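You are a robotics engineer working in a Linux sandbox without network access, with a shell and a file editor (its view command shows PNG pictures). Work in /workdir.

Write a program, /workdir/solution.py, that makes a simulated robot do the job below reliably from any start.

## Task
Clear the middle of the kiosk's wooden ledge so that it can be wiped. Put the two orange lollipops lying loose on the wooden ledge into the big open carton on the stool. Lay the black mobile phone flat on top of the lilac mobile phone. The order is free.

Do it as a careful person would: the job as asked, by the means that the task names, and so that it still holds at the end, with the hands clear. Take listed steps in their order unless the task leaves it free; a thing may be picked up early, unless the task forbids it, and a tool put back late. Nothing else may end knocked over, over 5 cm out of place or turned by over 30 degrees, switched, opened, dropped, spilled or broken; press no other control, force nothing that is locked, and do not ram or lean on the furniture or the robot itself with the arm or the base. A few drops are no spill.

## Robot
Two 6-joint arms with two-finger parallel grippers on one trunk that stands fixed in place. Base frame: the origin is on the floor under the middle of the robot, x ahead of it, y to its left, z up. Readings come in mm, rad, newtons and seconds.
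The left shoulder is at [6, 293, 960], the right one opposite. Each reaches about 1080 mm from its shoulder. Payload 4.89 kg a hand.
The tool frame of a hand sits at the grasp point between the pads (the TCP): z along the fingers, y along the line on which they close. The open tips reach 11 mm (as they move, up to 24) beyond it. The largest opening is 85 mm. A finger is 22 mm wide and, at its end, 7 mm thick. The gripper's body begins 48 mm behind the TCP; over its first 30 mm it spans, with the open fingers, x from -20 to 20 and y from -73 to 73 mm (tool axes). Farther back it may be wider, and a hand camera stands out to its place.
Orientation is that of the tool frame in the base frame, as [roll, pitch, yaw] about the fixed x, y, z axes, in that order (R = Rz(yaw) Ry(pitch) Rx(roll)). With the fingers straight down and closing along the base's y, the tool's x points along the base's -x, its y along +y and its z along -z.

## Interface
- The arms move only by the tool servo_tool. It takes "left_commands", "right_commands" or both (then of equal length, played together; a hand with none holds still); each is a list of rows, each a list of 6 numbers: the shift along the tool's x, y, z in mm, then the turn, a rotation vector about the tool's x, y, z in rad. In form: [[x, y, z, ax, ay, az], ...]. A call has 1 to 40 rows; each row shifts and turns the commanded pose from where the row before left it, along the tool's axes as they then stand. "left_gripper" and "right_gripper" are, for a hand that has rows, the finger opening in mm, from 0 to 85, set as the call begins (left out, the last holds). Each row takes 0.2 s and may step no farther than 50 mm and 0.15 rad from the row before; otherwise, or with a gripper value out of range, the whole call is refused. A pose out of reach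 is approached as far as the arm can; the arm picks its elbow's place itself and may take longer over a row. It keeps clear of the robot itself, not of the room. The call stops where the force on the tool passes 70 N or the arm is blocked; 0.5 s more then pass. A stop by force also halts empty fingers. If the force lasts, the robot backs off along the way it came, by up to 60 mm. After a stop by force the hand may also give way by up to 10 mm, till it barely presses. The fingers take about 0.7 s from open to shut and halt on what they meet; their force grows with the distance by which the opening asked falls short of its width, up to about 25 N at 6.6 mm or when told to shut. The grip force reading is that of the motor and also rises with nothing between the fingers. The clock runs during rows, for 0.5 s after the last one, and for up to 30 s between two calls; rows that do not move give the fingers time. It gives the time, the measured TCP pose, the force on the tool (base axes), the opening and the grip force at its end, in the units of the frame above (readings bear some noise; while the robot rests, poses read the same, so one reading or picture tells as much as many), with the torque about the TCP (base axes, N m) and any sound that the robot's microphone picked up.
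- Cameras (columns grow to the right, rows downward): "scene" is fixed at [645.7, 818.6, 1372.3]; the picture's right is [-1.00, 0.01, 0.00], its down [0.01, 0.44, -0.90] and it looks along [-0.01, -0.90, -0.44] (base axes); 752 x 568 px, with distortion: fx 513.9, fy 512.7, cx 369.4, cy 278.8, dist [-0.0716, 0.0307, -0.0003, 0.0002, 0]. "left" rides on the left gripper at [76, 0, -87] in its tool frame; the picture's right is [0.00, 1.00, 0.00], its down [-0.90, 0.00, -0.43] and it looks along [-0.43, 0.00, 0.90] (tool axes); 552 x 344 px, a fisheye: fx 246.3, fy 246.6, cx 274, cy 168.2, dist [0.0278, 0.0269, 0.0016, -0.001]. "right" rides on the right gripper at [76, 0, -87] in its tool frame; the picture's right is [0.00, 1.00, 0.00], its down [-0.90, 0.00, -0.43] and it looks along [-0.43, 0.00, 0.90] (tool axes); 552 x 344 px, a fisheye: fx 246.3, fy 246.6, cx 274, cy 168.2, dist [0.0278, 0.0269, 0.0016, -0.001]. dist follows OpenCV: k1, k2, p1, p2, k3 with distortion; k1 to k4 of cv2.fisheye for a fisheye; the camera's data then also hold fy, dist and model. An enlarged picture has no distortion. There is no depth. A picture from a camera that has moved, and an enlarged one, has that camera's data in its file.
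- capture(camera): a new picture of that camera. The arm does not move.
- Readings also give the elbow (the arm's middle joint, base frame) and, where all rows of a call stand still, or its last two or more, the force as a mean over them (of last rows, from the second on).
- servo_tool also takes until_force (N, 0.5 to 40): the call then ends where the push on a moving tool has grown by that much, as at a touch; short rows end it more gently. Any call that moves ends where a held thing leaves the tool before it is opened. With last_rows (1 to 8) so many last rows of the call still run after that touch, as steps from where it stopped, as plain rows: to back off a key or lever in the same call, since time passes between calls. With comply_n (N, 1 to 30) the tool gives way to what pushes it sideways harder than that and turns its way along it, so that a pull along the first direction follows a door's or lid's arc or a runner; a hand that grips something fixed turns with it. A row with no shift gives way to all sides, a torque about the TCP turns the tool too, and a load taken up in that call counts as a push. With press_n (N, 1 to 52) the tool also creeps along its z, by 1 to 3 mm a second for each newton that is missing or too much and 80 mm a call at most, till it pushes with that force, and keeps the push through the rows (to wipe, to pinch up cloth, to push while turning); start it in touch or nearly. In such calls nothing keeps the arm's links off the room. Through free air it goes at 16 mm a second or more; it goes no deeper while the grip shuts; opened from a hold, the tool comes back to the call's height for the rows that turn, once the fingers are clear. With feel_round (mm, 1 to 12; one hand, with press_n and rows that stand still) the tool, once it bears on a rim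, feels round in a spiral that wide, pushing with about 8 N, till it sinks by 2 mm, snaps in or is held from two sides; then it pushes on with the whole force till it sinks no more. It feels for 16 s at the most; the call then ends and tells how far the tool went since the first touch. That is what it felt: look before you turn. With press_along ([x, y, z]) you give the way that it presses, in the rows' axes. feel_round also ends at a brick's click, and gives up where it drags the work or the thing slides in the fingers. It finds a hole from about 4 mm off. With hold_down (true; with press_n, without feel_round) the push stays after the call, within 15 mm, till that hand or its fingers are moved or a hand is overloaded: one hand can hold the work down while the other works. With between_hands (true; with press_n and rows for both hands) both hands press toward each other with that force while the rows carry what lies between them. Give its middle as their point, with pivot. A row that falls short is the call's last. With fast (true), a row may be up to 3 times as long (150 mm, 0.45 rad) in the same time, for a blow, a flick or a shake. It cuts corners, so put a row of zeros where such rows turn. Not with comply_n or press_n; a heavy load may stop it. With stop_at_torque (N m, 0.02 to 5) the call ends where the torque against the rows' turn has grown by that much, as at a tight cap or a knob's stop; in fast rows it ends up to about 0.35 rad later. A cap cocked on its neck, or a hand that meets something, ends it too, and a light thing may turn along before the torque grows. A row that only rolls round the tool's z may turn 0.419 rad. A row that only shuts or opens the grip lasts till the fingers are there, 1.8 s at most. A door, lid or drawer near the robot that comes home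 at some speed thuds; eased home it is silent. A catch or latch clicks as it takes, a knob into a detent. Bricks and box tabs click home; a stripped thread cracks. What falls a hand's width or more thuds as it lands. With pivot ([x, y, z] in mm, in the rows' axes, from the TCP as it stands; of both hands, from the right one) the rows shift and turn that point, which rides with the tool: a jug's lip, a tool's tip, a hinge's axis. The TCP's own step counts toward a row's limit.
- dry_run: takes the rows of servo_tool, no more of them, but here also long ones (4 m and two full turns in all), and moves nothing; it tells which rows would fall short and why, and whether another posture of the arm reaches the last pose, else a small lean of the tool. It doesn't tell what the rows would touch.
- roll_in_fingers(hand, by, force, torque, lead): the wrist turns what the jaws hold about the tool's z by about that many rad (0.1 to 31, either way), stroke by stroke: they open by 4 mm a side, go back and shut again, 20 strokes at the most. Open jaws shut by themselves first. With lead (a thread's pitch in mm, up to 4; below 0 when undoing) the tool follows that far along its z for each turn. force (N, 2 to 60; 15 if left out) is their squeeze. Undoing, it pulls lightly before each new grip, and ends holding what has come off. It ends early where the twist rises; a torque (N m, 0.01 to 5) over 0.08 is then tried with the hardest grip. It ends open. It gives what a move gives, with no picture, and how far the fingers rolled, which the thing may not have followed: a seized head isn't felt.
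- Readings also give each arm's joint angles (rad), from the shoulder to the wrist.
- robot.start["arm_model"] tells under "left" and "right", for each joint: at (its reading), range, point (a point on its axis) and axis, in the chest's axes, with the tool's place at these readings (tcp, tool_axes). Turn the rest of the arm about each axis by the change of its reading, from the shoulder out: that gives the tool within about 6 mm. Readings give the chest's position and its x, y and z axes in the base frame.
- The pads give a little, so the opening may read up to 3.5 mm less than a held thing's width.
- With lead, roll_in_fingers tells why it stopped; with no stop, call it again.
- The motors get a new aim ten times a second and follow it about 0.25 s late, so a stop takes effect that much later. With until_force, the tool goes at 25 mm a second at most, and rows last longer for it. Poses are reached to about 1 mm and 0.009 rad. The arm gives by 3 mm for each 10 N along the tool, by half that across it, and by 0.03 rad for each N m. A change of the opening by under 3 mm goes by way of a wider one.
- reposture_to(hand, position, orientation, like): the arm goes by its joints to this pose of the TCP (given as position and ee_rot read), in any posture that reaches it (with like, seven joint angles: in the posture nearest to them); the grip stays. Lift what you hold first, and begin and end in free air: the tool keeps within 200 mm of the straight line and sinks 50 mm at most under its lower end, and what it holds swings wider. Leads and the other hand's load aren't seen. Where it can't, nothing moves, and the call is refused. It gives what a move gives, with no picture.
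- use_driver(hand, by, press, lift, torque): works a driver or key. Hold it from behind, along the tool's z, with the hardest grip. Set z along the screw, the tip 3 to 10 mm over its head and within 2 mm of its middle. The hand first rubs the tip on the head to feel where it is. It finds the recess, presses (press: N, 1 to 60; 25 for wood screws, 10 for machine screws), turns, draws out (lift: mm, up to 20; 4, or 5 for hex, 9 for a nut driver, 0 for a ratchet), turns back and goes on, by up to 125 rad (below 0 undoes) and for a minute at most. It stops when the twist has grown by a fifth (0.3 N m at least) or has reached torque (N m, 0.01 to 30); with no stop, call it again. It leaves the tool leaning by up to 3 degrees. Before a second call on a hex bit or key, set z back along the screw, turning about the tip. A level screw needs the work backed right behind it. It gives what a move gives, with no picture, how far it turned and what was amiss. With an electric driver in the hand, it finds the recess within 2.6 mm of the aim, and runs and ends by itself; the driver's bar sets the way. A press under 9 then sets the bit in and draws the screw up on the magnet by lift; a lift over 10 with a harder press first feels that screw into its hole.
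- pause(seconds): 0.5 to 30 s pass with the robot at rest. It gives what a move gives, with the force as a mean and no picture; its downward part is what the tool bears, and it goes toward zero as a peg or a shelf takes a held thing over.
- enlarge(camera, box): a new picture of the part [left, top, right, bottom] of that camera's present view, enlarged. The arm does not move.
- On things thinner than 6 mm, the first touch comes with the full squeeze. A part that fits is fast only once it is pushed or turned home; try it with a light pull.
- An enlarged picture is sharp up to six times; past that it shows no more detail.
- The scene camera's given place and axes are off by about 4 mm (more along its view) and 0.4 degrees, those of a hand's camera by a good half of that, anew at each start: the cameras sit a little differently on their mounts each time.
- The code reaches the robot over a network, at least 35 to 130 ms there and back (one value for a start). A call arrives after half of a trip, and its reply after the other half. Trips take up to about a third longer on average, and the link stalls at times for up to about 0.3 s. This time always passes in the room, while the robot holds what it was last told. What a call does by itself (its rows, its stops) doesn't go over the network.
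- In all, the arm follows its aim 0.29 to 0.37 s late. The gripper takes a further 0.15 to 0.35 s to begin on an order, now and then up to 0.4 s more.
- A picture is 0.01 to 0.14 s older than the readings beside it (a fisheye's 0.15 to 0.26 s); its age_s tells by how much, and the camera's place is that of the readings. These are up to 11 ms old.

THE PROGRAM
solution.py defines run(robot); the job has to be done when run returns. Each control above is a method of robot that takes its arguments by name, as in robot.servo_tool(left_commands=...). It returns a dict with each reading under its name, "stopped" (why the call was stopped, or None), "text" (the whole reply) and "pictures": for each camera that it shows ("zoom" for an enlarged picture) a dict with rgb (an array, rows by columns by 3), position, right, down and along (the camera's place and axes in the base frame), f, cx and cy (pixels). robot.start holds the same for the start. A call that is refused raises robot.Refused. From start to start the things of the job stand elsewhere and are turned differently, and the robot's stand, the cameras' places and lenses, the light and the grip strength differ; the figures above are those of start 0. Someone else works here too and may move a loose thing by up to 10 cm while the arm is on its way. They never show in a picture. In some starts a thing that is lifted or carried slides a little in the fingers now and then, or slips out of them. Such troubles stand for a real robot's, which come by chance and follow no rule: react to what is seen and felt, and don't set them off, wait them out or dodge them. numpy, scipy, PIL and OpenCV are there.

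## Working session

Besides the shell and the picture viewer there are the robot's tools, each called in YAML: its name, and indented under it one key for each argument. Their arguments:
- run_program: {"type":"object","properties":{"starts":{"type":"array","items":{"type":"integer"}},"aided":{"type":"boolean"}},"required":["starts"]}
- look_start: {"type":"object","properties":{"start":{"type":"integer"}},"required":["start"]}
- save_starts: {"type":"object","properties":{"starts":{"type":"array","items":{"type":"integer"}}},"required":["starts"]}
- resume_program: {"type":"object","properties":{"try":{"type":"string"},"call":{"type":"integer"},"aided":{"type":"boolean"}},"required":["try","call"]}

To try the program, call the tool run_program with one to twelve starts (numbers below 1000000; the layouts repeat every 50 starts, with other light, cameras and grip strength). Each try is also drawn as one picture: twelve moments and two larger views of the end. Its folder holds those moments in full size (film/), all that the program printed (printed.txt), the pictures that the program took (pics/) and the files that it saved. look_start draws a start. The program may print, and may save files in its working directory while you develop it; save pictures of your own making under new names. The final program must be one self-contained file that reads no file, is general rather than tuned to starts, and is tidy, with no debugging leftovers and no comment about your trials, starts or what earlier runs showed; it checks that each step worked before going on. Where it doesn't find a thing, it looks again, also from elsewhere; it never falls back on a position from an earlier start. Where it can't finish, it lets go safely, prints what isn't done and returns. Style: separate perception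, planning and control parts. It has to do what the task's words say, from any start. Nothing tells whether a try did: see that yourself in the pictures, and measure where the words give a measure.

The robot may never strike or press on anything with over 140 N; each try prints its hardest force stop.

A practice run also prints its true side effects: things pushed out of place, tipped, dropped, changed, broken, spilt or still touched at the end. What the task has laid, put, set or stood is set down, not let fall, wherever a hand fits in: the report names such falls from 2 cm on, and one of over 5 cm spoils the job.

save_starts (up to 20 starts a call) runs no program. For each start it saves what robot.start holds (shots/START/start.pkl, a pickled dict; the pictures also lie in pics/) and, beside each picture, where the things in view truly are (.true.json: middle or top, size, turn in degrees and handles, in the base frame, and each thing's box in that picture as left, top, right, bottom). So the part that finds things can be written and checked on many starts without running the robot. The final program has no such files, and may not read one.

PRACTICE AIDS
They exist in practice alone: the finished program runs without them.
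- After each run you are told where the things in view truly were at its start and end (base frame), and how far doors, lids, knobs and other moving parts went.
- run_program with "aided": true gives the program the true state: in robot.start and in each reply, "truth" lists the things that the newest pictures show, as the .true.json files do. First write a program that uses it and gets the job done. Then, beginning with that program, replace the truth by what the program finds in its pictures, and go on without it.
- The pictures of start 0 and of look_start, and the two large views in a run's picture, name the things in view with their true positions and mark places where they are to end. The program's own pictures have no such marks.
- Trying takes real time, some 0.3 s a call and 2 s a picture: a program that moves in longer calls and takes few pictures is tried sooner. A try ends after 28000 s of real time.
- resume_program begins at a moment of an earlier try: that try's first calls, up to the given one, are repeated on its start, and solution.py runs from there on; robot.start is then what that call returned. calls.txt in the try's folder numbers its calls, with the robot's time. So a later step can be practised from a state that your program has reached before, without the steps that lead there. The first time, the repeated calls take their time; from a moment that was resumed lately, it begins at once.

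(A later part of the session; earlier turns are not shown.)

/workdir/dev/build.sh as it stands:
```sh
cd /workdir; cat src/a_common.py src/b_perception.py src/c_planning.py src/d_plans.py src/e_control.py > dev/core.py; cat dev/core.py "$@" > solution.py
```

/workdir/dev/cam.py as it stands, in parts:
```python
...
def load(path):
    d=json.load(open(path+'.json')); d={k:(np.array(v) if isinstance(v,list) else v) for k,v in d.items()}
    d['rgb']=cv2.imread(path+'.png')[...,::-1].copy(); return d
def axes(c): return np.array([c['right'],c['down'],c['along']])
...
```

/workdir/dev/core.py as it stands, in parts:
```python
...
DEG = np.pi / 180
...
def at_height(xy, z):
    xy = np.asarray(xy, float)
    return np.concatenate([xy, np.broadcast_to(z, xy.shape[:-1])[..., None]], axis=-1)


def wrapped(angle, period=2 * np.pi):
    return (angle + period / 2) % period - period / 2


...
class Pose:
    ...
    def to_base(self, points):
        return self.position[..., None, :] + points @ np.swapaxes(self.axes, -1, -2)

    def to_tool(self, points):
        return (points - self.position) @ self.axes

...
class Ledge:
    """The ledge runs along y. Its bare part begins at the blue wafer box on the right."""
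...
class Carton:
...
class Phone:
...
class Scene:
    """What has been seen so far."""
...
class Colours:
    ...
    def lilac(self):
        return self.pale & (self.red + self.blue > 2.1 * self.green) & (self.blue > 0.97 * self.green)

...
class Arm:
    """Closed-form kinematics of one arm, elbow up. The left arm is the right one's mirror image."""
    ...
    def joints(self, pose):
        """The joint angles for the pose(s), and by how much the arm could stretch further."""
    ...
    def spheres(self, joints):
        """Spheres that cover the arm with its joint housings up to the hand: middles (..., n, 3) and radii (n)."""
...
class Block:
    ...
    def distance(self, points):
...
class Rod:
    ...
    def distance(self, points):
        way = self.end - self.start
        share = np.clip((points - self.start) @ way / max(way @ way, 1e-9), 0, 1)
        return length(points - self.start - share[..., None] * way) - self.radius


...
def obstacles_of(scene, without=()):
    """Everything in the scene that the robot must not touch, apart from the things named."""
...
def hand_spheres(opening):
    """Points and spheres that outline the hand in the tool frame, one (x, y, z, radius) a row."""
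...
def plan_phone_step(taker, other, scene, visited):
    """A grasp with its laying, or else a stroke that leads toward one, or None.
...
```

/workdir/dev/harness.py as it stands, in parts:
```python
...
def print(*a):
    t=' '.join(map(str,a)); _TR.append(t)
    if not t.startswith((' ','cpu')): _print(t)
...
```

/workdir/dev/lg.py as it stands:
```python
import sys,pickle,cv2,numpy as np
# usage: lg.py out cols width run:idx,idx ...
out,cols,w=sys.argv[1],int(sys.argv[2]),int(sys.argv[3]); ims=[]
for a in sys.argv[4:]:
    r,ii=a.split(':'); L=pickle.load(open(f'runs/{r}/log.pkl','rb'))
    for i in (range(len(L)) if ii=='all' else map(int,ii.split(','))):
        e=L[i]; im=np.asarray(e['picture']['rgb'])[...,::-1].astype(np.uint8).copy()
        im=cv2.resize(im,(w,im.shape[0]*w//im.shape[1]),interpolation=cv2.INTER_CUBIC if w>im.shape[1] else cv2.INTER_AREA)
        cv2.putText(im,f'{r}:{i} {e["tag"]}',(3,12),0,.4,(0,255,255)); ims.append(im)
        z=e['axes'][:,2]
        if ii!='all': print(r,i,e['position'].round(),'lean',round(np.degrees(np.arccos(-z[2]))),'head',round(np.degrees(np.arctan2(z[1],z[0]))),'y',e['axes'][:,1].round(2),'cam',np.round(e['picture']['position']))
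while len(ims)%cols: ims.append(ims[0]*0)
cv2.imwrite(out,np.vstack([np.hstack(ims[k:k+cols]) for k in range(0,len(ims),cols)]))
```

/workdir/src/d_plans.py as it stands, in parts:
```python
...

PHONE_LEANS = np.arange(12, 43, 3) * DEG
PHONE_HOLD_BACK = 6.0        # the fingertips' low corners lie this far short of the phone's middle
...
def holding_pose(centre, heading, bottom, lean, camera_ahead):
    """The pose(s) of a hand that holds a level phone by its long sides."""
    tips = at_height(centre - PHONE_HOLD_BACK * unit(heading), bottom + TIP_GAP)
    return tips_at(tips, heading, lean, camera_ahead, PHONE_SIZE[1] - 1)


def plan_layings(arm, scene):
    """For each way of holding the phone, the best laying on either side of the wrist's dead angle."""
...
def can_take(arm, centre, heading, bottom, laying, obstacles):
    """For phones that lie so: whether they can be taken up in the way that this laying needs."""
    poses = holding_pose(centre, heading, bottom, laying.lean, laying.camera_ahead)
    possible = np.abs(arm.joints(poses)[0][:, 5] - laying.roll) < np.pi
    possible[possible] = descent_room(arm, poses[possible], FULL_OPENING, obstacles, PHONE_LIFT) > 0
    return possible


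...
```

```bash
cd /workdir && cut -c1-170 runs/013_start0/trace.txt | sed -e 's/ gf [0-9.]*//; s/ \[\]$//' | grep -v "find_lilac\|find_black" | head -120
```

```text
  #1 t3.1 right rows11 {} [488, -391.9, 1261.0] w 85.0 F [0.5, 0.5, 0.4] 
  #2 t9.3 left rows27 {} [629.8, 49.5, 1209.9] w 85.5 F [0.2, 1.3, 0.1] 
 LOOK 0 views_from<locate_furniture<persist [('lol', 934, 141, 939, -15, 8), ('lol', 915, 98, 939, -30, 8), ('mob', 949, -109, 934, 110, 0), ('mob', 945, -245, 934, -90, 
    find_carton (547,20,9.7)
  #5 t14.2 left rows10 {} [853.1, -18.8, 1089.9] w 85.5 F [0.5, 0.6, -0.4] 
 LOOK 1 views_from<locate_furniture<persist [('lol', 934, 141, 939, -15, 8), ('lol', 915, 98, 939, -30, 8), ('mob', 949, -109, 934, 110, 0), ('mob', 945, -245, 934, -90, 
    find_ledge Ledge(front=np.float64(850), right=-309)
  #8 t18.3 left rows10 {} [646, 42, 1131.7] w 85.5 F [-0.2, 0.2, 0.2] 
 LOOK 2 views_from<survey_carton<lollipop_step [('lol', 934, 141, 939, -15, 8), ('lol', 915, 98, 939, -30, 8), ('mob', 949, -109, 934, 110, 0), ('mob', 945, -245, 934, -9
    refit_carton (547,20,9.7)
    find_lollipops
  #11 t22.3 left rows9 {} [878.4, 60.3, 1067.8] w 85.5 F [-0.2, 0.1, 0.0] 
 LOOK 3 views_from<survey_ledge<lollipop_step [('lol', 934, 141, 939, -15, 8), ('lol', 915, 98, 939, -30, 8), ('mob', 949, -109, 934, 110, 0), ('mob', 945, -245, 934, -90
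    find_lollipops [(884,114,330,930) (900,150,344.4,930)]
  #14 t29.7 left rows22 {} [907.5, 101.5, 1005.8] w 85.5 F [-0.4, 1.1, -0.8] 
  #15 t31.5 left rows1 {'left_gripper': 20.0} [907.5, 101.5, 1005.8] w 19.9 F [-0.1, -0.3, -0.4] 
 LOOK 4 come_down<take<take_lollipop [('lol', 934, 141, 939, -15, 8), ('lol', 915, 98, 939, -30, 8), ('mob', 949, -109, 934, 110, 0), ('mob', 945, -245, 934, -90, 0)]
    shows_lollipop True
  #18 t34.0 left rows2 {} [910.2, 99.6, 992.5] w 19.9 F [-0.4, -0.3, 0.9] 
  #19 t38.3 left rows17 {'until_force': 4.0} [911.3, 99, 955.6] w 19.9 F [-0.4, -0.7, 0.4] row 17 (left hand): the force on the tool changed by as muc
 LOOK 5 come_down<take<take_lollipop [('lol', 934, 141, 939, -15, 8), ('lol', 915, 98, 939, -30, 8), ('mob', 949, -109, 934, 110, 0), ('mob', 945, -245, 934, -90, 0)]
    shows_lollipop True
  #22 t40.5 left rows1 {} [911.3, 99, 955.6] w 19.9 F [-0.4, 1.2, 0.4] 
  #23 t42.1 left rows1 {'left_gripper': 0.0} [911.3, 99, 955.7] w 4.1 F [-0.6, 0.4, -0.1] 
  #25 t50.0 left rows29 {} [648.9, 0.8, 1059.2] w 4.1 F [-0.4, 0.2, -0.5] 
 LOOK 6 lay_lollipop<lollipop_step<persist [('lol', 934, 141, 939, -15, 8), ('lol', 648, 6, 1045, 134, 12), ('mob', 949, -109, 934, 110, 0), ('mob', 945, -245, 934, -90, 
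    carton_has_moved False
  #28 t54.0 left rows10 {} [652.3, -0, 747.4] w 4.1 F [0, 0.7, -0.4] 
  #29 t57.7 left rows21 {'until_force': 4.0} [650, -0.6, 715.7] w 4.1 F [0.8, -0.2, 0.9] row 15 (left hand): the force on the tool changed by as muc
  #31 t60.2 left rows1 {'left_gripper': 14.1} [650, -0.6, 715.8] w 14.0 F [0.7, -0.3, 0.2] 
  #32 t61.8 left rows4 {} [649.6, -0.3, 745.5] w 14.0 F [-0.3, 0.2, -0.9] 
  #33 t64.6 left rows10 {} [650.9, -0.3, 1059.6] w 14.0 F [-0.1, 0.6, -0.3] 
  #34 t66.8 left rows7 {} [650.6, 59.7, 1132.2] w 14.0 F [0.1, -0.4, -0.6] 
  #35 t68.6 left rows1 {'left_gripper': 85.0} [650.6, 59.7, 1132.2] w 85.2 F [0.6, 0.6, 0.0] 
 LOOK 7 views_from<survey_carton<lollipop_step [('lol', 934, 141, 939, -15, 8), ('lol', 649, 8, 694, 134, 8), ('mob', 949, -109, 934, 110, 0), ('mob', 945, -245, 934, -90
    refit_carton (547,20,9.8)
    find_lollipops [(674,-16,134.4,684)]
  #38 t72.7 left rows9 {} [882.1, 72.4, 1069.0] w 84.8 F [0.3, -0.4, 0.8] 
 LOOK 8 views_from<survey_ledge<lollipop_step [('lol', 934, 141, 939, -15, 8), ('lol', 649, 8, 694, 134, 8), ('mob', 949, -109, 934, 110, 0), ('mob', 945, -245, 934, -90,
    find_lollipops [(1022,-55,300.7,930)]
Setback: no hand can get at a lollipop
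  #41 t77.6 left rows10 {} [649.6, 59.7, 1131.4] w 85.1 F [-0.1, 0, 1.2] 
 LOOK 9 views_from<survey_carton<lollipop_step [('lol', 934, 141, 939, -15, 8), ('lol', 649, 8, 694, 134, 8), ('mob', 949, -109, 934, 110, 0), ('mob', 945, -245, 934, -90
    refit_carton (547,20,9.8)
    find_lollipops [(674,-17,133.5,684)]
  #44 t82.0 left rows10 {} [881.6, 73.9, 1069.2] w 85.0 F [-0.3, -0.5, 0.4] 
 LOOK 10 views_from<survey_ledge<lollipop_step [('lol', 934, 141, 939, -15, 8), ('lol', 649, 8, 694, 134, 8), ('mob', 949, -109, 934, 110, 0), ('mob', 945, -245, 934, -90
    find_lollipops [(1022,-55,299.8,930)]
Setback: no hand can get at a lollipop
  #47 t86.8 left rows10 {} [650.9, 59.4, 1132.2] w 85.3 F [0.2, -0.3, -0.1] 
 LOOK 11 views_from<survey_carton<lollipop_step [('lol', 934, 141, 939, -15, 8), ('lol', 649, 8, 694, 134, 8), ('mob', 949, -109, 934, 110, 0), ('mob', 945, -245, 934, -9
    refit_carton (547,20,9.8)
    find_lollipops [(674,-16,134,684)]
  #50 t91.2 left rows10 {} [880.8, 73.6, 1070.3] w 84.7 F [-0.7, 0.4, -0.2] 
 LOOK 12 views_from<survey_ledge<lollipop_step [('lol', 934, 141, 939, -15, 8), ('lol', 649, 8, 694, 134, 8), ('mob', 949, -109, 934, 110, 0), ('mob', 945, -245, 934, -90
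    find_lollipops
  #53 t95.0 left rows5 {} [891.9, 182.1, 1029.4] w 85.0 F [-0.2, 1, 0.3] 
 LOOK 13 views_from<survey_ledge<lollipop_step [('lol', 934, 141, 939, -15, 8), ('lol', 649, 8, 694, 134, 8), ('mob', 949, -109, 934, 110, 0), ('mob', 945, -245, 934, -90
    find_lollipops [(900,149,344.7,930)]
  #56 t99.5 left rows8 {} [898.9, 150.9, 1001.7] w 84.5 F [0.3, -0.2, -0.6] 
  #57 t101.1 left rows1 {'left_gripper': 46.0} [898.9, 150.9, 1001.7] w 46.0 F [-0.7, -0.2, 0.8] 
 LOOK 14 come_down<take<take_lollipop [('lol', 934, 141, 939, -15, 8), ('lol', 649, 8, 694, 134, 8), ('mob', 949, -109, 934, 110, 0), ('mob', 945, -245, 934, -90, 0)]
    shows_lollipop True
  #60 t103.5 left rows2 {} [899.6, 150.2, 988.6] w 46.0 F [-0.5, -0.4, 0.2] 
  #61 t107.7 left rows17 {'until_force': 4.0} [899.3, 149.4, 952.8] w 46.0 F [-0.1, -0.1, 1.4] row 17 (left hand): the force on the tool changed by as muc
 LOOK 15 come_down<take<take_lollipop [('lol', 934, 141, 939, -15, 8), ('lol', 649, 8, 694, 134, 8), ('mob', 949, -109, 934, 110, 0), ('mob', 945, -245, 934, -90, 0)]
    shows_lollipop True
  #64 t109.9 left rows1 {} [899.4, 149.4, 954.9] w 46.0 F [-0.3, 0.5, 0.3] 
  #65 t111.5 left rows1 {'left_gripper': 0.0} [899.5, 149.4, 955.1] w 28.0 F [0, 0.9, -0.5] 
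  #67 t116.4 left rows14 {} [696.3, -52.7, 1059.4] w 27.1 F [0.4, -0.4, -0.7] 
 LOOK 16 lay_lollipop<lollipop_step<persist [('lol', 731, -63, 1042, -19, 14), ('lol', 649, 8, 694, 134, 8), ('mob', 949, -109, 934, 110, 0), ('mob', 945, -245, 934, -90,
    carton_has_moved False
  #70 t120.3 left rows10 {} [709.2, -61, 888.0] w 27.1 F [-0.9, 1.3, 5.5] row 9 (left hand): the force on the tool passed its limit a
Setback: the left hand was stopped in row 9 (left hand): the force on the tool passed its limit at 114 N (the readings are from after the stop); the commanded pose is now
  #72 t123.6 left rows7 {} [713.1, -62.9, 1062.3] w 27.1 F [-0.2, 0.8, 0.3] 
  #73 t127.0 left rows13 {} [899.2, 150, 979.9] w 27.1 F [0.4, -0.4, -0.6] 
  #74 t129.9 left rows12 {'until_force': 4.0} [900.5, 148.1, 958.6] w 27.1 F [0.3, -0.5, 1.8] row 11 (left hand): the force on the tool changed by as muc
  #76 t132.3 left rows1 {'left_gripper': 37.1} [899.6, 148.3, 958.1] w 37.4 F [-1.6, 0.6, -0.5] 
  #77 t133.9 left rows4 {} [899.9, 148.2, 988.5] w 37.4 F [0.1, 0, -0.1] 
  #78 t137.1 left rows12 {} [649.3, 61.1, 1131.2] w 37.4 F [1.3, 0.7, 0.3] 
  #79 t138.7 left rows1 {'left_gripper': 85.0} [649.5, 61.2, 1131.2] w 84.9 F [-0.3, -0.7, 0.4] 
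 LOOK 17 views_from<survey_carton<lollipop_step [('lol', 933, 142, 939, -13, 8), ('lol', 645, 11, 694, 135, 8), ('mob', 949, -109, 934, 110, 0), ('mob', 945, -245, 934, -
    refit_carton (542,22,9.8)
    find_lollipops [(670,-14,134.4,684)]
  #82 t143.1 left rows10 {} [883.8, 72.6, 1068.8] w 85.0 F [0.5, -0.3, -0.1] 
 LOOK 18 views_from<survey_ledge<lollipop_step [('lol', 933, 142, 939, -13, 8), ('lol', 645, 11, 694, 135, 8), ('mob', 949, -109, 934, 110, 0), ('mob', 945, -245, 934, -9
    find_lollipops
  #85 t147.1 left rows5 {} [891.2, 181.4, 1032.2] w 85.2 F [0.4, -0.3, 0.6] 
 LOOK 19 views_from<survey_ledge<lollipop_step [('lol', 933, 142, 939, -13, 8), ('lol', 645, 11, 694, 135, 8), ('mob', 949, -109, 934, 110, 0), ('mob', 945, -245, 934, -9
    find_lollipops [(899,150,346.5,930)]
  #88 t151.7 left rows8 {} [898.5, 149.7, 1001.0] w 84.7 F [-0.1, -0.8, -0.2] 
  #89 t153.3 left rows1 {'left_gripper': 46.0} [898.5, 149.7, 1000.9] w 46.0 F [-0.2, -0.2, 0.2] 
 LOOK 20 come_down<take<take_lollipop [('lol', 933, 142, 939, -13, 8), ('lol', 645, 11, 694, 135, 8), ('mob', 949, -109, 934, 110, 0), ('mob', 945, -245, 934, -90, 0)]
    shows_lollipop True
  #92 t155.5 left rows1 {} [898.5, 149.8, 990.4] w 46.0 F [0.4, -0.8, -0.3] 
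  #93 t159.8 left rows17 {'until_force': 4.0} [898.8, 150.9, 952.6] w 46.0 F [-0.1, 0.2, 0.1] row 17 (left hand): the force on the tool changed by as muc
 LOOK 21 come_down<take<take_lollipop [('lol', 933, 142, 939, -13, 8), ('lol', 645, 11, 694, 135, 8), ('mob', 949, -109, 934, 110, 0), ('mob', 945, -245, 934, -90, 0)]
    shows_lollipop True
  #96 t162.0 left rows1 {} [898.8, 149.9, 954.6] w 46.0 F [-0.1, 0.4, -1.0] 
  #97 t164.1 left rows1 {'left_gripper': 0.0} [898.8, 149.9, 954.6] w 28.0 F [0.4, 0, 0.5] 
  #99 t169.0 left rows14 {} [692.8, -50.4, 1060.2] w 27.3 F [-0.6, -0.2, -0.4] 
 LOOK 22 lay_lollipop<lollipop_step<persist [('lol', 727, -60, 1044, -20, 14), ('lol', 645, 11, 694, 135, 8), ('mob', 949, -109, 934, 110, 0), ('mob', 945, -245, 934, -90
    carton_has_moved False
  #102 t172.5 left rows10 {} [702.8, -58.4, 888.1] w 27.3 F [0.1, 0, 4.8] row 9 (left hand): the force on the tool passed its limit a
Setback: the left hand was stopped in row 9 (left hand): the force on the tool passed its limit at 78 N (the readings are from after the stop); the commanded pose is now 
  #104 t175.9 left rows7 {} [705, -61.2, 1059.1] w 27.3 F [0.2, -0.7, 0.0] 
  #105 t179.3 left rows13 {} [901, 149.4, 979.5] w 27.3 F [0.4, -0.1, -0.8] 
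  #106 t182.3 left rows12 {'until_force': 4.0} [900, 149.3, 957.5] w 27.3 F [0.2, 0.4, 1.0] row 12 (left hand): the force on the tool changed by as muc
  #108 t184.8 left rows1 {'left_gripper': 37.3} [900, 149.4, 956.8] w 37.3 F [0.2, -0.1, -0.1] 
  #109 t186.4 left rows4 {} [900.2, 149.1, 986.7] w 37.3 F [0.4, 0.6, 0.2] 
  #110 t189.6 left rows12 {} [646.5, 62, 1132.5] w 37.3 F [0.8, -0.9, 0.4] 
  #111 t191.2 left rows1 {'left_gripper': 85.0} [646.6, 62, 1132.6] w 85.5 F [0.2, 0, 0.6] 
 LOOK 23 views_from<survey_carton<lollipop_step [('lol', 934, 143, 939, -12, 8), ('lol', 642, 13, 694, 135, 8), ('mob', 949, -109, 934, 110, 0), ('mob', 945, -245, 934, -
    refit_carton (539,25,10.1)
    find_lollipops [(666,-11,134.4,684)]
  #114 t195.5 left rows10 {} [881.9, 73.4, 1069.9] w 85.5 F [-1.1, 1.2, -0.3] 
 LOOK 24 views_from<survey_ledge<lollipop_step [('lol', 934, 143, 939, -12, 8), ('lol', 642, 13, 694, 135, 8), ('mob', 949, -109, 934, 110, 0), ('mob', 945, -245, 934, -9
    find_lollipops [(1022,-55,299.2,930)]
Setback: no hand can get at a lollipop
  #117 t202.6 left rows21 {} [491.3, 392.9, 1262.6] w 85.5 F [0.4, -0.4, 0.2] 
```

```bash
cd /workdir && cut -c1-200 runs/013_start0/trace.txt | sed -e 's/ gf [0-9.]*//; s/ \[\]$//' | grep -B14 -A3 "was not felt\|no longer" | sed -e "s/('lol[^)]*), //g" | cut -c1-170; python dev/lg.py dev/a.jpg 2 760 013_start0:8,12 013_start9:16,17 >/dev/null; grep -n "LOOK" runs/013_start9/trace.txt | cut -c1-60 | tail -12 | head -3;  tail -6 runs/013_start9/trace.txt | cut -c1-150
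```

```text
    shows_phone True
  #124 t218.0 right rows3 {} [950.3, -109.3, 961.0] w 85.0 F [-0.1, 0.6, 0.0] 
  #125 t220.8 right rows9 {'until_force': 4.0} [950.3, -110.1, 943.5] w 85.0 F [0, 0.3, 0.5] row 9 (right hand): the force on the tool changed by as muc
 LOOK 27 come_down<take<carry_phone [('mob', 949, -109, 934, 110, 0), ('mob', 945, -245, 934, -90, 0)]
    shows_phone True
  #128 t222.9 right rows1 {} [950.2, -108.9, 946.8] w 85.0 F [-0.3, 0.4, -0.1] 
  #129 t225.2 right rows1 {'right_gripper': 0.0} [950, -109, 947.6] w 75.4 F [1, 0, -0.6] 
 LOOK 28 carry_phone<phone_step<persist [('mob', 949, -109, 935, 110, 0), ('mob', 945, -245, 934, -90, 0)]
  #133 t229.1 right rows4 {} [949.9, -108.1, 971.2] w 75.4 F [0.4, -0.1, -2.1] 
  #134 t233.2 right rows16 {} [944.2, -245, 972.0] w 75.4 F [0.1, 0.4, -1.4] 
 LOOK 29 carry_phone<phone_step<persist [('mob', 943, -245, 959, 90, 0), ('mob', 945, -245, 934, -90, 0)]
    lilac_phone_has_moved False
  #137 t236.7 right rows8 {'until_force': 6.0} [943.9, -245.2, 956.5] w 75.4 F [-1.5, -0.4, 2.6] 
 LOOK 30 carry_phone<phone_step<persist [('mob', 943, -245, 943, 90, 0), ('mob', 945, -245, 934, -90, 0)]
Setback: the lilac phone was not felt under the black one
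  #140 t241.8 right rows15 {} [950.5, -109.7, 968.9] w 75.4 F [-0.5, 0.9, -1.1] 
  #141 t244.8 right rows11 {'until_force': 4.0} [949.5, -109.1, 947.7] w 75.4 F [0.7, 0.8, 0.3] row 11 (right hand): the force on the tool changed by as mu
  #143 t247.4 right rows1 {'right_gripper': 85.0} [949.6, -109.2, 947.7] w 85.4 F [0.4, -0.8, 0.1] 
  #144 t249.0 right rows4 {} [950.3, -109.3, 977.2] w 85.4 F [0.2, -0.3, 0.5] 
  #145 t254.4 right rows23 {} [880.7, -156.3, 1069.2] w 85.4 F [0.4, -0.6, 0.3] 
 LOOK 31 views_from<survey_ledge<phone_step [('mob', 949, -110, 934, 110, 0), ('mob', 945, -245, 934, -90, 0)]
    find_lollipops [(902,152,348,930) (1018,-137,10.6,930) (956,-296,296.2,930)]
    find_lilac_phone (945,-245,-0.5,930)
    find_black_phone (950,-110,19.7,930)
  #148 t262.1 right rows23 {} [943.7, -112.3, 995.1] w 85.4 F [-0.4, -0.4, -0.1] 
 LOOK 32 come_down<take<carry_phone [('mob', 961, -82, 934, 110, 0), ('mob', 945, -245, 934, -90, 0)]
    shows_phone False
Setback: the thing is no longer where it was seen
  #151 t268.8 right rows23 {} [879.7, -156.2, 1069.9] w 85.4 F [-0.1, -0.1, -0.3] 
 LOOK 33 views_from<survey_ledge<phone_step [('mob', 961, -82, 934, 110, 0), ('mob', 945, -245, 934, -90, 0)]
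    find_lollipops [(902,153,347.8,930) (1019,-114,3.7,930)]
65: LOOK 12 views_from<survey_carton<lollipop_step [('lol', 
69: LOOK 13 views_from<survey_ledge<lollipop_step [('lol', 7
75: LOOK 14 views_from<survey_ledge<phone_step [('lol', 723,
    find_lilac_phone (990,-128,-49.2,930)
    find_black_phone (1023,30,-1.3,930)
Setback: the black phone cannot be brought onto the lilac one
  #99 t176.7 right rows21 {} [489.5, -390.8, 1263.7] w 85.1 gf 0.1 F [0.2, -0.1, -0.8]  []
Not done: the black phone is to lie on the lilac phone
cpu 20.546579551
```

View /workdir/dev/a.jpg

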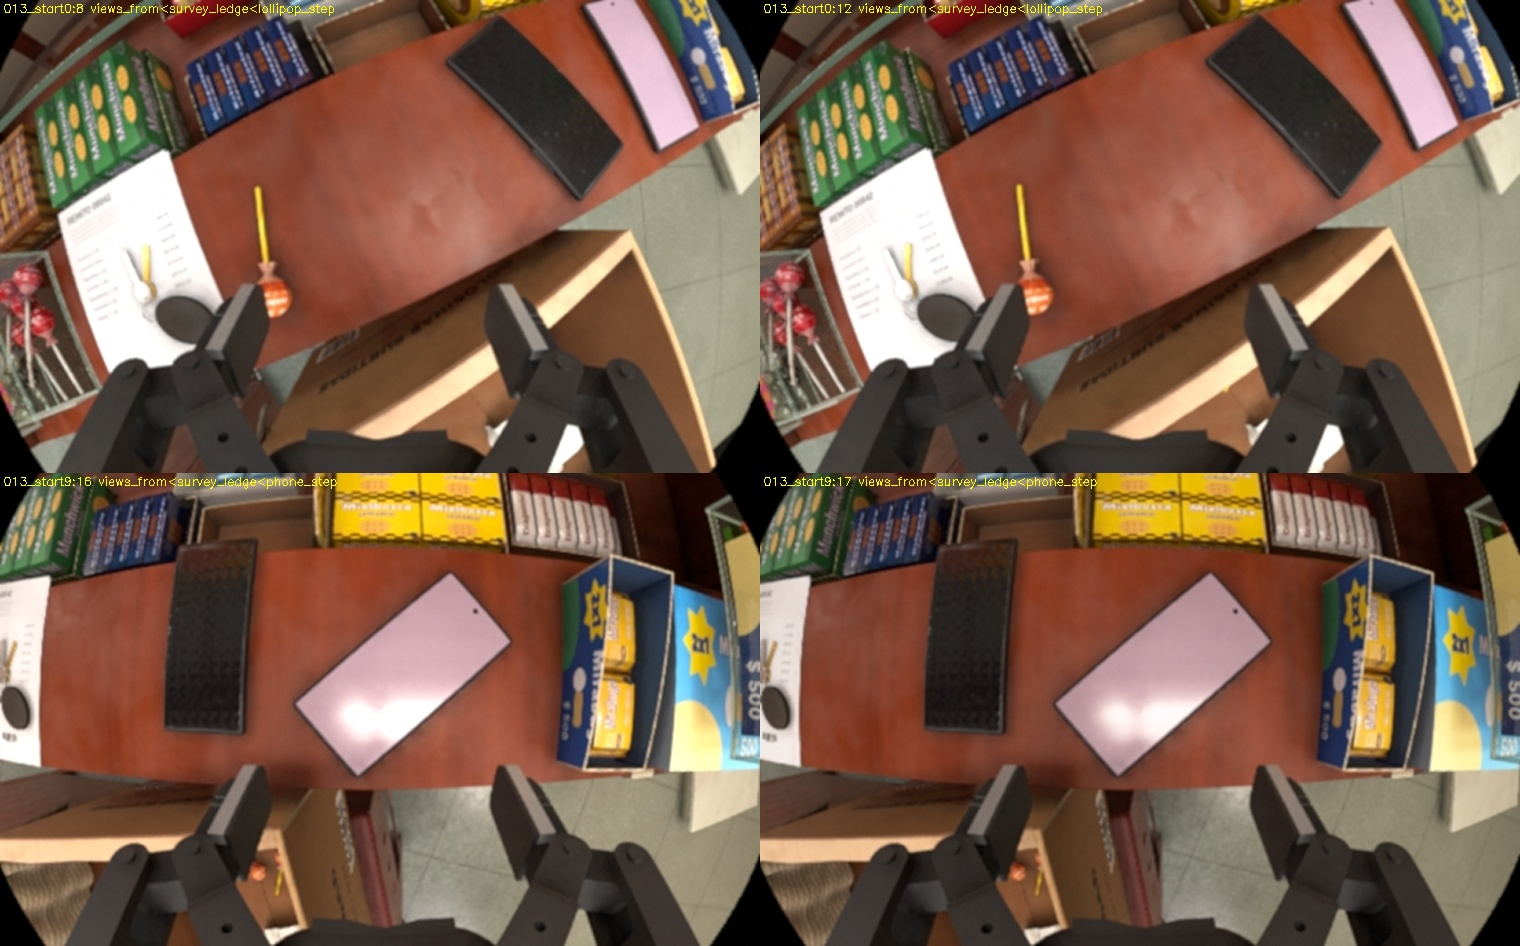

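```bash
cd /workdir && cat > dev/t5.py <<'EOF'
import sys,pickle,time,json; sys.path.insert(0,'dev')
exec(open('dev/core.py').read())
np.set_printoptions(suppress=True,precision=1,linewidth=200)
def scene_of(s):
    st=pickle.load(open(f'shots/{s}/start.pkl','rb')); R=Arm('right',st); L=Arm('left',st)
    t=json.load(open(f'shots/{s}/pics/000_scene.true.json'))['things']
    o=np.array(t[1]['top'][:2])-[634,36]
    ph=[Phone(np.array(x['centre'][:2]),wrapped((x['yaw']+90)*DEG,np.pi)) for x in t[3:5]]
    return R,L,o,Scene(Carton(np.array([547,20])+o,9.8*DEG),Ledge(850+o[0],-308+o[1]),ph[0],ph[1],[])
def play(R,L,o,sc,rng):
    t0=time.time(); vis=[]; out=f'{o} lilac({sc.lilac.centre[0]-o[0]:.0f},{sc.lilac.centre[1]-o[1]:.0f},{sc.lilac.yaw/DEG:.0f})'; ok=False
    for k in range(8):
        out+=f' ({sc.black.centre[0]-o[0]:.0f},{sc.black.centre[1]-o[1]:.0f},{sc.black.yaw/DEG:.0f})'
        k=plan_phone_step(R,L,sc,vis)
        if k is None: out+=' FAIL'; break
        if not isinstance(k,Stroke): out+=f' TAKE lean{k[1].lean/DEG:.0f} {"A" if k[1].camera_ahead else "B"} cost{k[1].cost:.1f}'; ok=True; break
        vis.append(sc.black)
        a,b=k.path[0],k.path[-1]; turn=Rotation.from_matrix(b.axes@a.axes.T).as_rotvec()[2]
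        c=b.to_base(a.to_tool(at_height(sc.black.centre,939))[None])[0,:2]
        out+=f' {k.arm.name[0]}{k.opening:.0f}/{np.degrees(np.arccos(-a.axes[2,2])):.0f}'
        sc.black=Phone(c+rng.normal(0,2,2),sc.black.yaw+turn*rng.uniform(.7,1))
    return ok,len(vis),out+f' t{time.time()-t0:.1f}'
if __name__=='__main__':
    rng=np.random.default_rng(0)
    for s in map(int,sys.argv[1:]): print(s,play(*scene_of(s),rng)[2],flush=True)
EOF
python dev/t5.py $(seq 0 29)
```

```text
0 [0. 0.] lilac(945,-245,0) (949,-109,20) TAKE lean18 B cost0.0 t0.2
1 [50. 50.] lilac(945,-245,0) (986,-83,-84) r65/47 (945,-104,-99) r45/37 (945,-33,-119) r45/37 (948,-102,-133) TAKE lean36 B cost6.3 t3.5
2 [0. 0.] lilac(945,-245,0) (910,-66,-76) r85/17 (958,-105,-40) TAKE lean33 B cost6.3 t1.2
3 [ 0. 50.] lilac(945,-245,0) (932,-55,-64) r65/32 (948,-116,-37) TAKE lean33 A cost6.9 t1.7
4 [50. 50.] lilac(945,-245,0) (951,-49,86) r65/42 (936,-117,55) TAKE lean33 B cost6.3 t0.8
5 [-50.   0.] lilac(945,-245,0) (968,-103,85) r85/12 (954,-90,71) TAKE lean18 B cost0.0 t1.1
6 [50.  0.] lilac(945,-245,0) (943,-88,-89) r65/32 (940,-33,-112) r65/37 (947,-104,-135) TAKE lean30 B cost4.0 t1.6
7 [ 0. 50.] lilac(945,-245,0) (963,-93,-69) r85/27 (943,-45,-21) TAKE lean33 A cost6.9 t1.1
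8 [0. 0.] lilac(945,-245,0) (928,-89,-82) r65/22 (935,-20,-103) TAKE lean30 B cost4.0 t1.2
9 [50. 50.] lilac(939,-177,-49) (972,-20,-2) r45/52 (946,-20,4) r85/52 (936,-8,15) r45/37 (948,-35,19) r45/52 (964,-6,24) r45/52 (944,-17,29) r45/47 (957,-17,30) r45/47 (935,4,34) r45/42 t6.2
10 [0. 0.] lilac(945,-245,0) (911,-91,-78) r85/17 (962,-106,-40) TAKE lean33 B cost6.3 t0.9
11 [-50.  50.] lilac(945,-245,0) (946,-106,10) r85/17 (960,-106,-1) TAKE lean21 A cost4.9 t1.1
12 [50.  0.] lilac(945,-245,0) (944,-72,-59) r85/47 (944,-127,-28) r85/37 (964,-137,-9) TAKE lean30 A cost6.0 t1.5
13 [0. 0.] lilac(945,-245,0) (942,-35,-37) r85/27 (957,-56,-11) TAKE lean30 A cost4.0 t0.9
14 [50. 50.] lilac(937,-221,-3) (978,9,0) l45/47 (955,-105,-0) TAKE lean33 A cost0.0 t0.8
15 [50.  0.] lilac(945,-245,0) (922,-102,87) r65/32 (954,-52,60) r85/37 (952,-102,41) TAKE lean30 B cost4.0 t1.7
16 [50. 50.] lilac(945,-245,0) (956,-97,-74) r85/37 (941,-116,-98) r45/42 (936,-46,-118) TAKE lean39 B cost6.3 t2.5
17 [0. 0.] lilac(945,-245,0) (948,-81,7) r85/27 (962,-79,-4) TAKE lean30 A cost4.0 t0.9
18 [0. 0.] lilac(945,-245,0) (933,-45,75) TAKE lean30 B cost4.0 t0.2
19 [-50.   0.] lilac(945,-245,0) (942,-70,24) r85/17 (959,-65,39) TAKE lean18 B cost0.0 t1.1
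20 [50.  0.] lilac(945,-245,0) (948,-89,-3) TAKE lean30 A cost4.0 t0.1
21 [0. 0.] lilac(941,-227,-2) (954,-22,4) TAKE lean24 A cost2.0 t0.2
22 [0. 0.] lilac(945,-245,0) (971,-62,-87) r85/32 (948,-45,-115) TAKE lean30 B cost4.0 t0.9
23 [0. 0.] lilac(945,-245,0) (960,-46,-90) r85/37 (945,-18,-119) TAKE lean30 B cost4.0 t0.9
24 [0. 0.] lilac(927,-244,3) (945,-62,-13) r65/22 (968,-107,1) TAKE lean21 B cost0.0 t1.1
25 [ 0. 50.] lilac(945,-245,0) (939,-96,-7) TAKE lean21 A cost5.5 t0.2
26 [0. 0.] lilac(945,-245,0) (944,-96,33) TAKE lean18 B cost0.0 t0.2
27 [50. 50.] lilac(937,-238,0) (941,-49,-86) r65/37 (946,-102,-109) r45/37 (943,-42,-125) TAKE lean39 B cost2.0 t1.5
28 [50.  0.] lilac(945,-245,0) (932,-62,73) r65/47 (944,-103,57) TAKE lean36 B cost6.3 t0.8
29 [ 0. 50.] lilac(945,-245,0) (972,-107,-78) r85/32 (946,-45,-37) r85/27 (961,-68,-15) TAKE lean33 A cost6.9 t3.1
```

```bash
cd /workdir && cat > dev/t10.py <<'EOF'
import sys; sys.path.insert(0,'dev')
from t5 import *
R,L,o,sc=scene_of(9)
for arm in (R,L):
  lay=plan_layings(arm,sc)
  print(arm.name,[(round(l.lean/DEG),'A' if l.camera_ahead else 'B',round(l.roll,1),round(l.cost)) for l in lay])
  if not lay: continue
  obs=obstacles_of(sc,without=[sc.black])
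  for x in range(905,990,16):
    out=f'x{x} '
    for y in range(-80,140,24):
        h=np.arange(-100,140,5)*DEG; c=np.tile(np.array([x,y])+o,(len(h),1)); ok=np.zeros(len(h),bool)
        for l in lay: ok|=can_take(arm,c,h,930.,l,obs)
        out+=f' y{y}:'+(f'{h[ok].min()/DEG:.0f}..{h[ok].max()/DEG:.0f}({ok.sum()})' if ok.any() else '-')
    print(out)
EOF
python dev/t10.py | sed 's/np.float64//g'
```

```text
right [(42, 'A', (-2.3), 9), (36, 'A', (-2.3), 12), (39, 'A', (-2.3), 12), (33, 'A', (-2.4), 16), (30, 'A', (-2.5), 21), (27, 'B', (0.6), 27), (27, 'A', (-2.6), 27), (24, 'B', (0.4), 34), (24, 'A', (-2.7), 34), (30, 'B', (0.4), 34), (33, 'B', (0.4), 34), (36, 'B', (0.4), 34), (39, 'B', (0.4), 34), (42, 'B', (0.4), 34), (21, 'B', (0.1), 51), (21, 'A', (-3.0), 51), (21, 'B', (-0.1), 62), (24, 'B', (-0.1), 62), (27, 'B', (-0.1), 62), (30, 'B', (-0.1), 62), (33, 'B', (-0.1), 62), (36, 'B', (-0.1), 62), (39, 'B', (-0.1), 62), (39, 'A', (2.0), 62), (42, 'B', (-0.1), 62), (42, 'A', (2.1), 70), (24, 'A', (2.8), 75), (27, 'A', (2.9), 75), (30, 'A', (2.9), 75), (33, 'A', (2.9), 75), (36, 'A', (2.9), 75)]
x905  y-80:- y-56:-5..-5(1) y-32:0..15(4) y-8:0..20(5) y16:5..15(3) y40:- y64:- y88:- y112:- y136:-
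x921  y-80:40..40(1) y-56:- y-32:- y-8:- y16:- y40:- y64:- y88:- y112:- y136:-
x937  y-80:30..55(6) y-56:40..60(5) y-32:50..60(3) y-8:55..55(1) y16:- y40:- y64:- y88:- y112:- y136:-
x953  y-80:25..50(6) y-56:35..50(4) y-32:35..50(4) y-8:- y16:- y40:- y64:- y88:- y112:- y136:-
x969  y-80:5..40(5) y-56:25..45(5) y-32:- y-8:- y16:- y40:- y64:- y88:- y112:- y136:-
x985  y-80:20..35(4) y-56:- y-32:- y-8:- y16:- y40:- y64:- y88:- y112:- y136:-
left []
```

```bash
cd /workdir && sed -i 's/PHONE_LEANS = np.arange(12, 43, 3)/PHONE_LEANS = np.arange(12, 61, 3)/' src/d_plans.py && sh dev/build.sh dev/harness.py && python dev/t10.py | sed 's/np.float64//g' | cut -c1-700; python dev/t5.py 1 4 6 9 12 14 15 16 27 29
```

```text
right [(42, 'A', (-2.3), 9), (45, 'A', (-2.3), 9), (36, 'A', (-2.3), 12), (39, 'A', (-2.3), 12), (33, 'A', (-2.4), 16), (30, 'A', (-2.5), 21), (27, 'B', (0.6), 27), (27, 'A', (-2.6), 27), (24, 'B', (0.4), 34), (24, 'A', (-2.7), 34), (30, 'B', (0.4), 34), (33, 'B', (0.4), 34), (36, 'B', (0.4), 34), (39, 'B', (0.4), 34), (42, 'B', (0.4), 34), (45, 'B', (0.4), 34), (21, 'B', (0.1), 51), (21, 'A', (-3.0), 51), (48, 'B', (0.1), 51), (51, 'B', (0.1), 51), (54, 'B', (0.1), 51), (57, 'B', (0.1), 51), (48, 'A', (-3.0), 54), (21, 'B', (-0.1), 62), (24, 'B', (-0.1), 62), (51, 'A', (-3.0), 59), (27, 'B', (-0.1), 62), (30, 'B', (-0.1), 62), (33, 'B', (-0.1), 62), (36, 'B', (-0.1), 62), (39, 'B', (-0.1), 
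x905  y-80:- y-56:-5..-5(1) y-32:0..15(4) y-8:0..20(5) y16:5..15(3) y40:- y64:- y88:- y112:- y136:-
x921  y-80:40..40(1) y-56:- y-32:- y-8:- y16:- y40:- y64:- y88:- y112:- y136:-
x937  y-80:30..55(6) y-56:40..60(5) y-32:50..60(3) y-8:55..65(3) y16:- y40:- y64:- y88:- y112:- y136:-
x953  y-80:25..60(8) y-56:35..50(4) y-32:35..55(5) y-8:50..60(3) y16:- y40:- y64:- y88:- y112:- y136:-
x969  y-80:5..50(7) y-56:25..50(6) y-32:40..50(3) y-8:- y16:- y40:- y64:- y88:- y112:- y136:-
x985  y-80:20..40(5) y-56:30..40(3) y-32:40..45(2) y-8:- y16:- y40:- y64:- y88:- y112:- y136:-
left []
1 [50. 50.] lilac(945,-245,0) (986,-83,-84) r65/47 (945,-104,-99) r45/37 (945,-33,-119) TAKE lean45 B cost9.7 t3.3
4 [50. 50.] lilac(945,-245,0) (951,-49,86) r65/42 (940,-114,55) TAKE lean36 B cost6.3 t1.3
6 [50.  0.] lilac(945,-245,0) (943,-88,-89) r65/32 (934,-33,-107) r65/32 (940,-104,-128) TAKE lean30 B cost4.0 t1.9
9 [50. 50.] lilac(939,-177,-49) (972,-20,-2) r45/52 (936,3,8) r65/42 (938,-30,17) r45/47 (948,3,24) r45/42 (955,-20,30) r45/47 (927,3,39) r45/47 (935,-8,40) r45/47 (938,28,36) r45/47 t8.1
12 [50.  0.] lilac(945,-245,0) (944,-72,-59) r85/47 (948,-131,-32) r85/52 (980,-138,-6) r85/47 (960,-137,-1) TAKE lean30 B cost4.0 t2.4
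14 [50. 50.] lilac(937,-221,-3) (978,9,0) l45/47 (957,-101,-0) TAKE lean33 A cost0.0 t1.3
15 [50.  0.] lilac(945,-245,0) (922,-102,87) r65/32 (951,-56,68) r65/37 (942,-103,49) TAKE lean30 B cost4.0 t2.0
16 [50. 50.] lilac(945,-245,0) (956,-97,-74) r85/37 (930,-106,-93) r65/37 (944,-46,-109) r45/37 (944,-115,-128) TAKE lean36 B cost6.3 t4.4
27 [50. 50.] lilac(937,-238,0) (941,-49,-86) r65/37 (940,-101,-109) r45/37 (941,-44,-125) TAKE lean39 B cost2.0 t2.4
29 [ 0. 50.] lilac(945,-245,0) (972,-107,-78) r85/32 (947,-45,-29) r85/32 (962,-52,-10) TAKE lean33 A cost6.9 t4.8
```

```bash
cd /workdir && cat > dev/t11.py <<'EOF'
import sys; sys.path.insert(0,'dev')
from t5 import *
R,L,o,sc=scene_of(9)
obs=obstacles_of(sc,without=[sc.black])
for c,h in (((945,-20),0),((945,-20),15),((960,-20),15),((945,-20),30)):
  for ahead in (True,False):
    out=f'{c} {h} {"A" if ahead else "B"}:'
    for lean in range(24,55,6):
        p=holding_pose(np.array(c)+o,np.array([h*DEG]),930.,lean*DEG,ahead); j,sl=R.joints(p)
        hs=hand_spheres(85); links,rad=R.spheres(j)
        a=min(((ob.distance(p.to_base(hs[:,:3]))-hs[:,3]).min(),i) for i,ob in enumerate(obs) if i!=6); b=min(((ob.distance(links)-rad).min(),i) for i,ob in enumerate(obs))
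        out+=f' | {lean}: sl{sl[0]:.0f} r{j[0,5]:.1f} h{a[0]:.0f}#{a[1]} a{b[0]:.0f}#{b[1]}'
    print(out)
EOF
python dev/t11.py
```

```text
(945, -20) 0 A: | 24: sl-46 r-2.8 h19#0 a-32#1 | 30: sl-26 r-2.8 h8#0 a-37#1 | 36: sl-7 r-2.8 h-4#0 a-41#3 | 42: sl9 r-2.9 h-12#0 a-3#3 | 48: sl22 r-2.9 h-17#0 a-4#3 | 54: sl32 r-2.9 h-23#0 a-31#3
(945, -20) 0 B: | 24: sl-46 r0.3 h-9#0 a-32#1 | 30: sl-26 r0.3 h-15#0 a-37#1 | 36: sl-7 r0.3 h-17#0 a-41#3 | 42: sl9 r0.3 h-22#0 a-3#3 | 48: sl22 r0.3 h-20#0 a-4#3 | 54: sl32 r0.2 h-23#0 a-31#3
(945, -20) 15 A: | 24: sl-38 r-3.1 h19#0 a-33#1 | 30: sl-15 r-3.1 h8#0 a-40#1 | 36: sl6 r-3.1 h-4#0 a-6#1 | 42: sl24 r-3.1 h-12#0 a2#3 | 48: sl39 r-3.1 h-17#0 a-21#3 | 54: sl50 r-3.1 h-24#0 a-33#3
(945, -20) 15 B: | 24: sl-38 r0.1 h-9#0 a-33#1 | 30: sl-15 r0.1 h-14#0 a-40#1 | 36: sl6 r0.1 h-16#0 a-6#1 | 42: sl24 r0.1 h-22#0 a2#3 | 48: sl39 r0.0 h-19#0 a-21#3 | 54: sl50 r0.0 h-24#0 a-33#3
(960, -20) 15 A: | 24: sl-51 r-3.1 h32#0 a-34#1 | 30: sl-28 r-3.1 h20#0 a-41#1 | 36: sl-8 r-3.1 h9#0 a-47#1 | 42: sl10 r-3.1 h-1#0 a-2#1 | 48: sl25 r-3.1 h-15#0 a-21#3 | 54: sl37 r-3.1 h-17#0 a-33#3
(960, -20) 15 B: | 24: sl-51 r0.1 h-3#0 a-34#1 | 30: sl-28 r0.1 h-14#0 a-41#1 | 36: sl-8 r0.0 h-15#0 a-47#1 | 42: sl10 r0.0 h-17#0 a-2#1 | 48: sl25 r0.0 h-17#0 a-21#3 | 54: sl37 r0.0 h-21#0 a-33#3
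(945, -20) 30 A: | 24: sl-36 r2.9 h20#0 a-32#3 | 30: sl-13 r2.9 h9#0 a-39#3 | 36: sl9 r2.9 h-3#0 a1#3 | 42: sl28 r3.0 h-10#0 a-1#3 | 48: sl43 r3.0 h-14#0 a-26#3 | 54: sl55 r3.0 h-22#0 a-35#3
(945, -20) 30 B: | 24: sl-36 r-0.2 h-9#0 a-32#3 | 30: sl-13 r-0.2 h-14#0 a-39#3 | 36: sl9 r-0.2 h-14#0 a1#3 | 42: sl28 r-0.2 h-19#0 a-1#3 | 48: sl43 r-0.2 h-24#0 a-26#3 | 54: sl55 r-0.2 h-25#0 a-35#3
```

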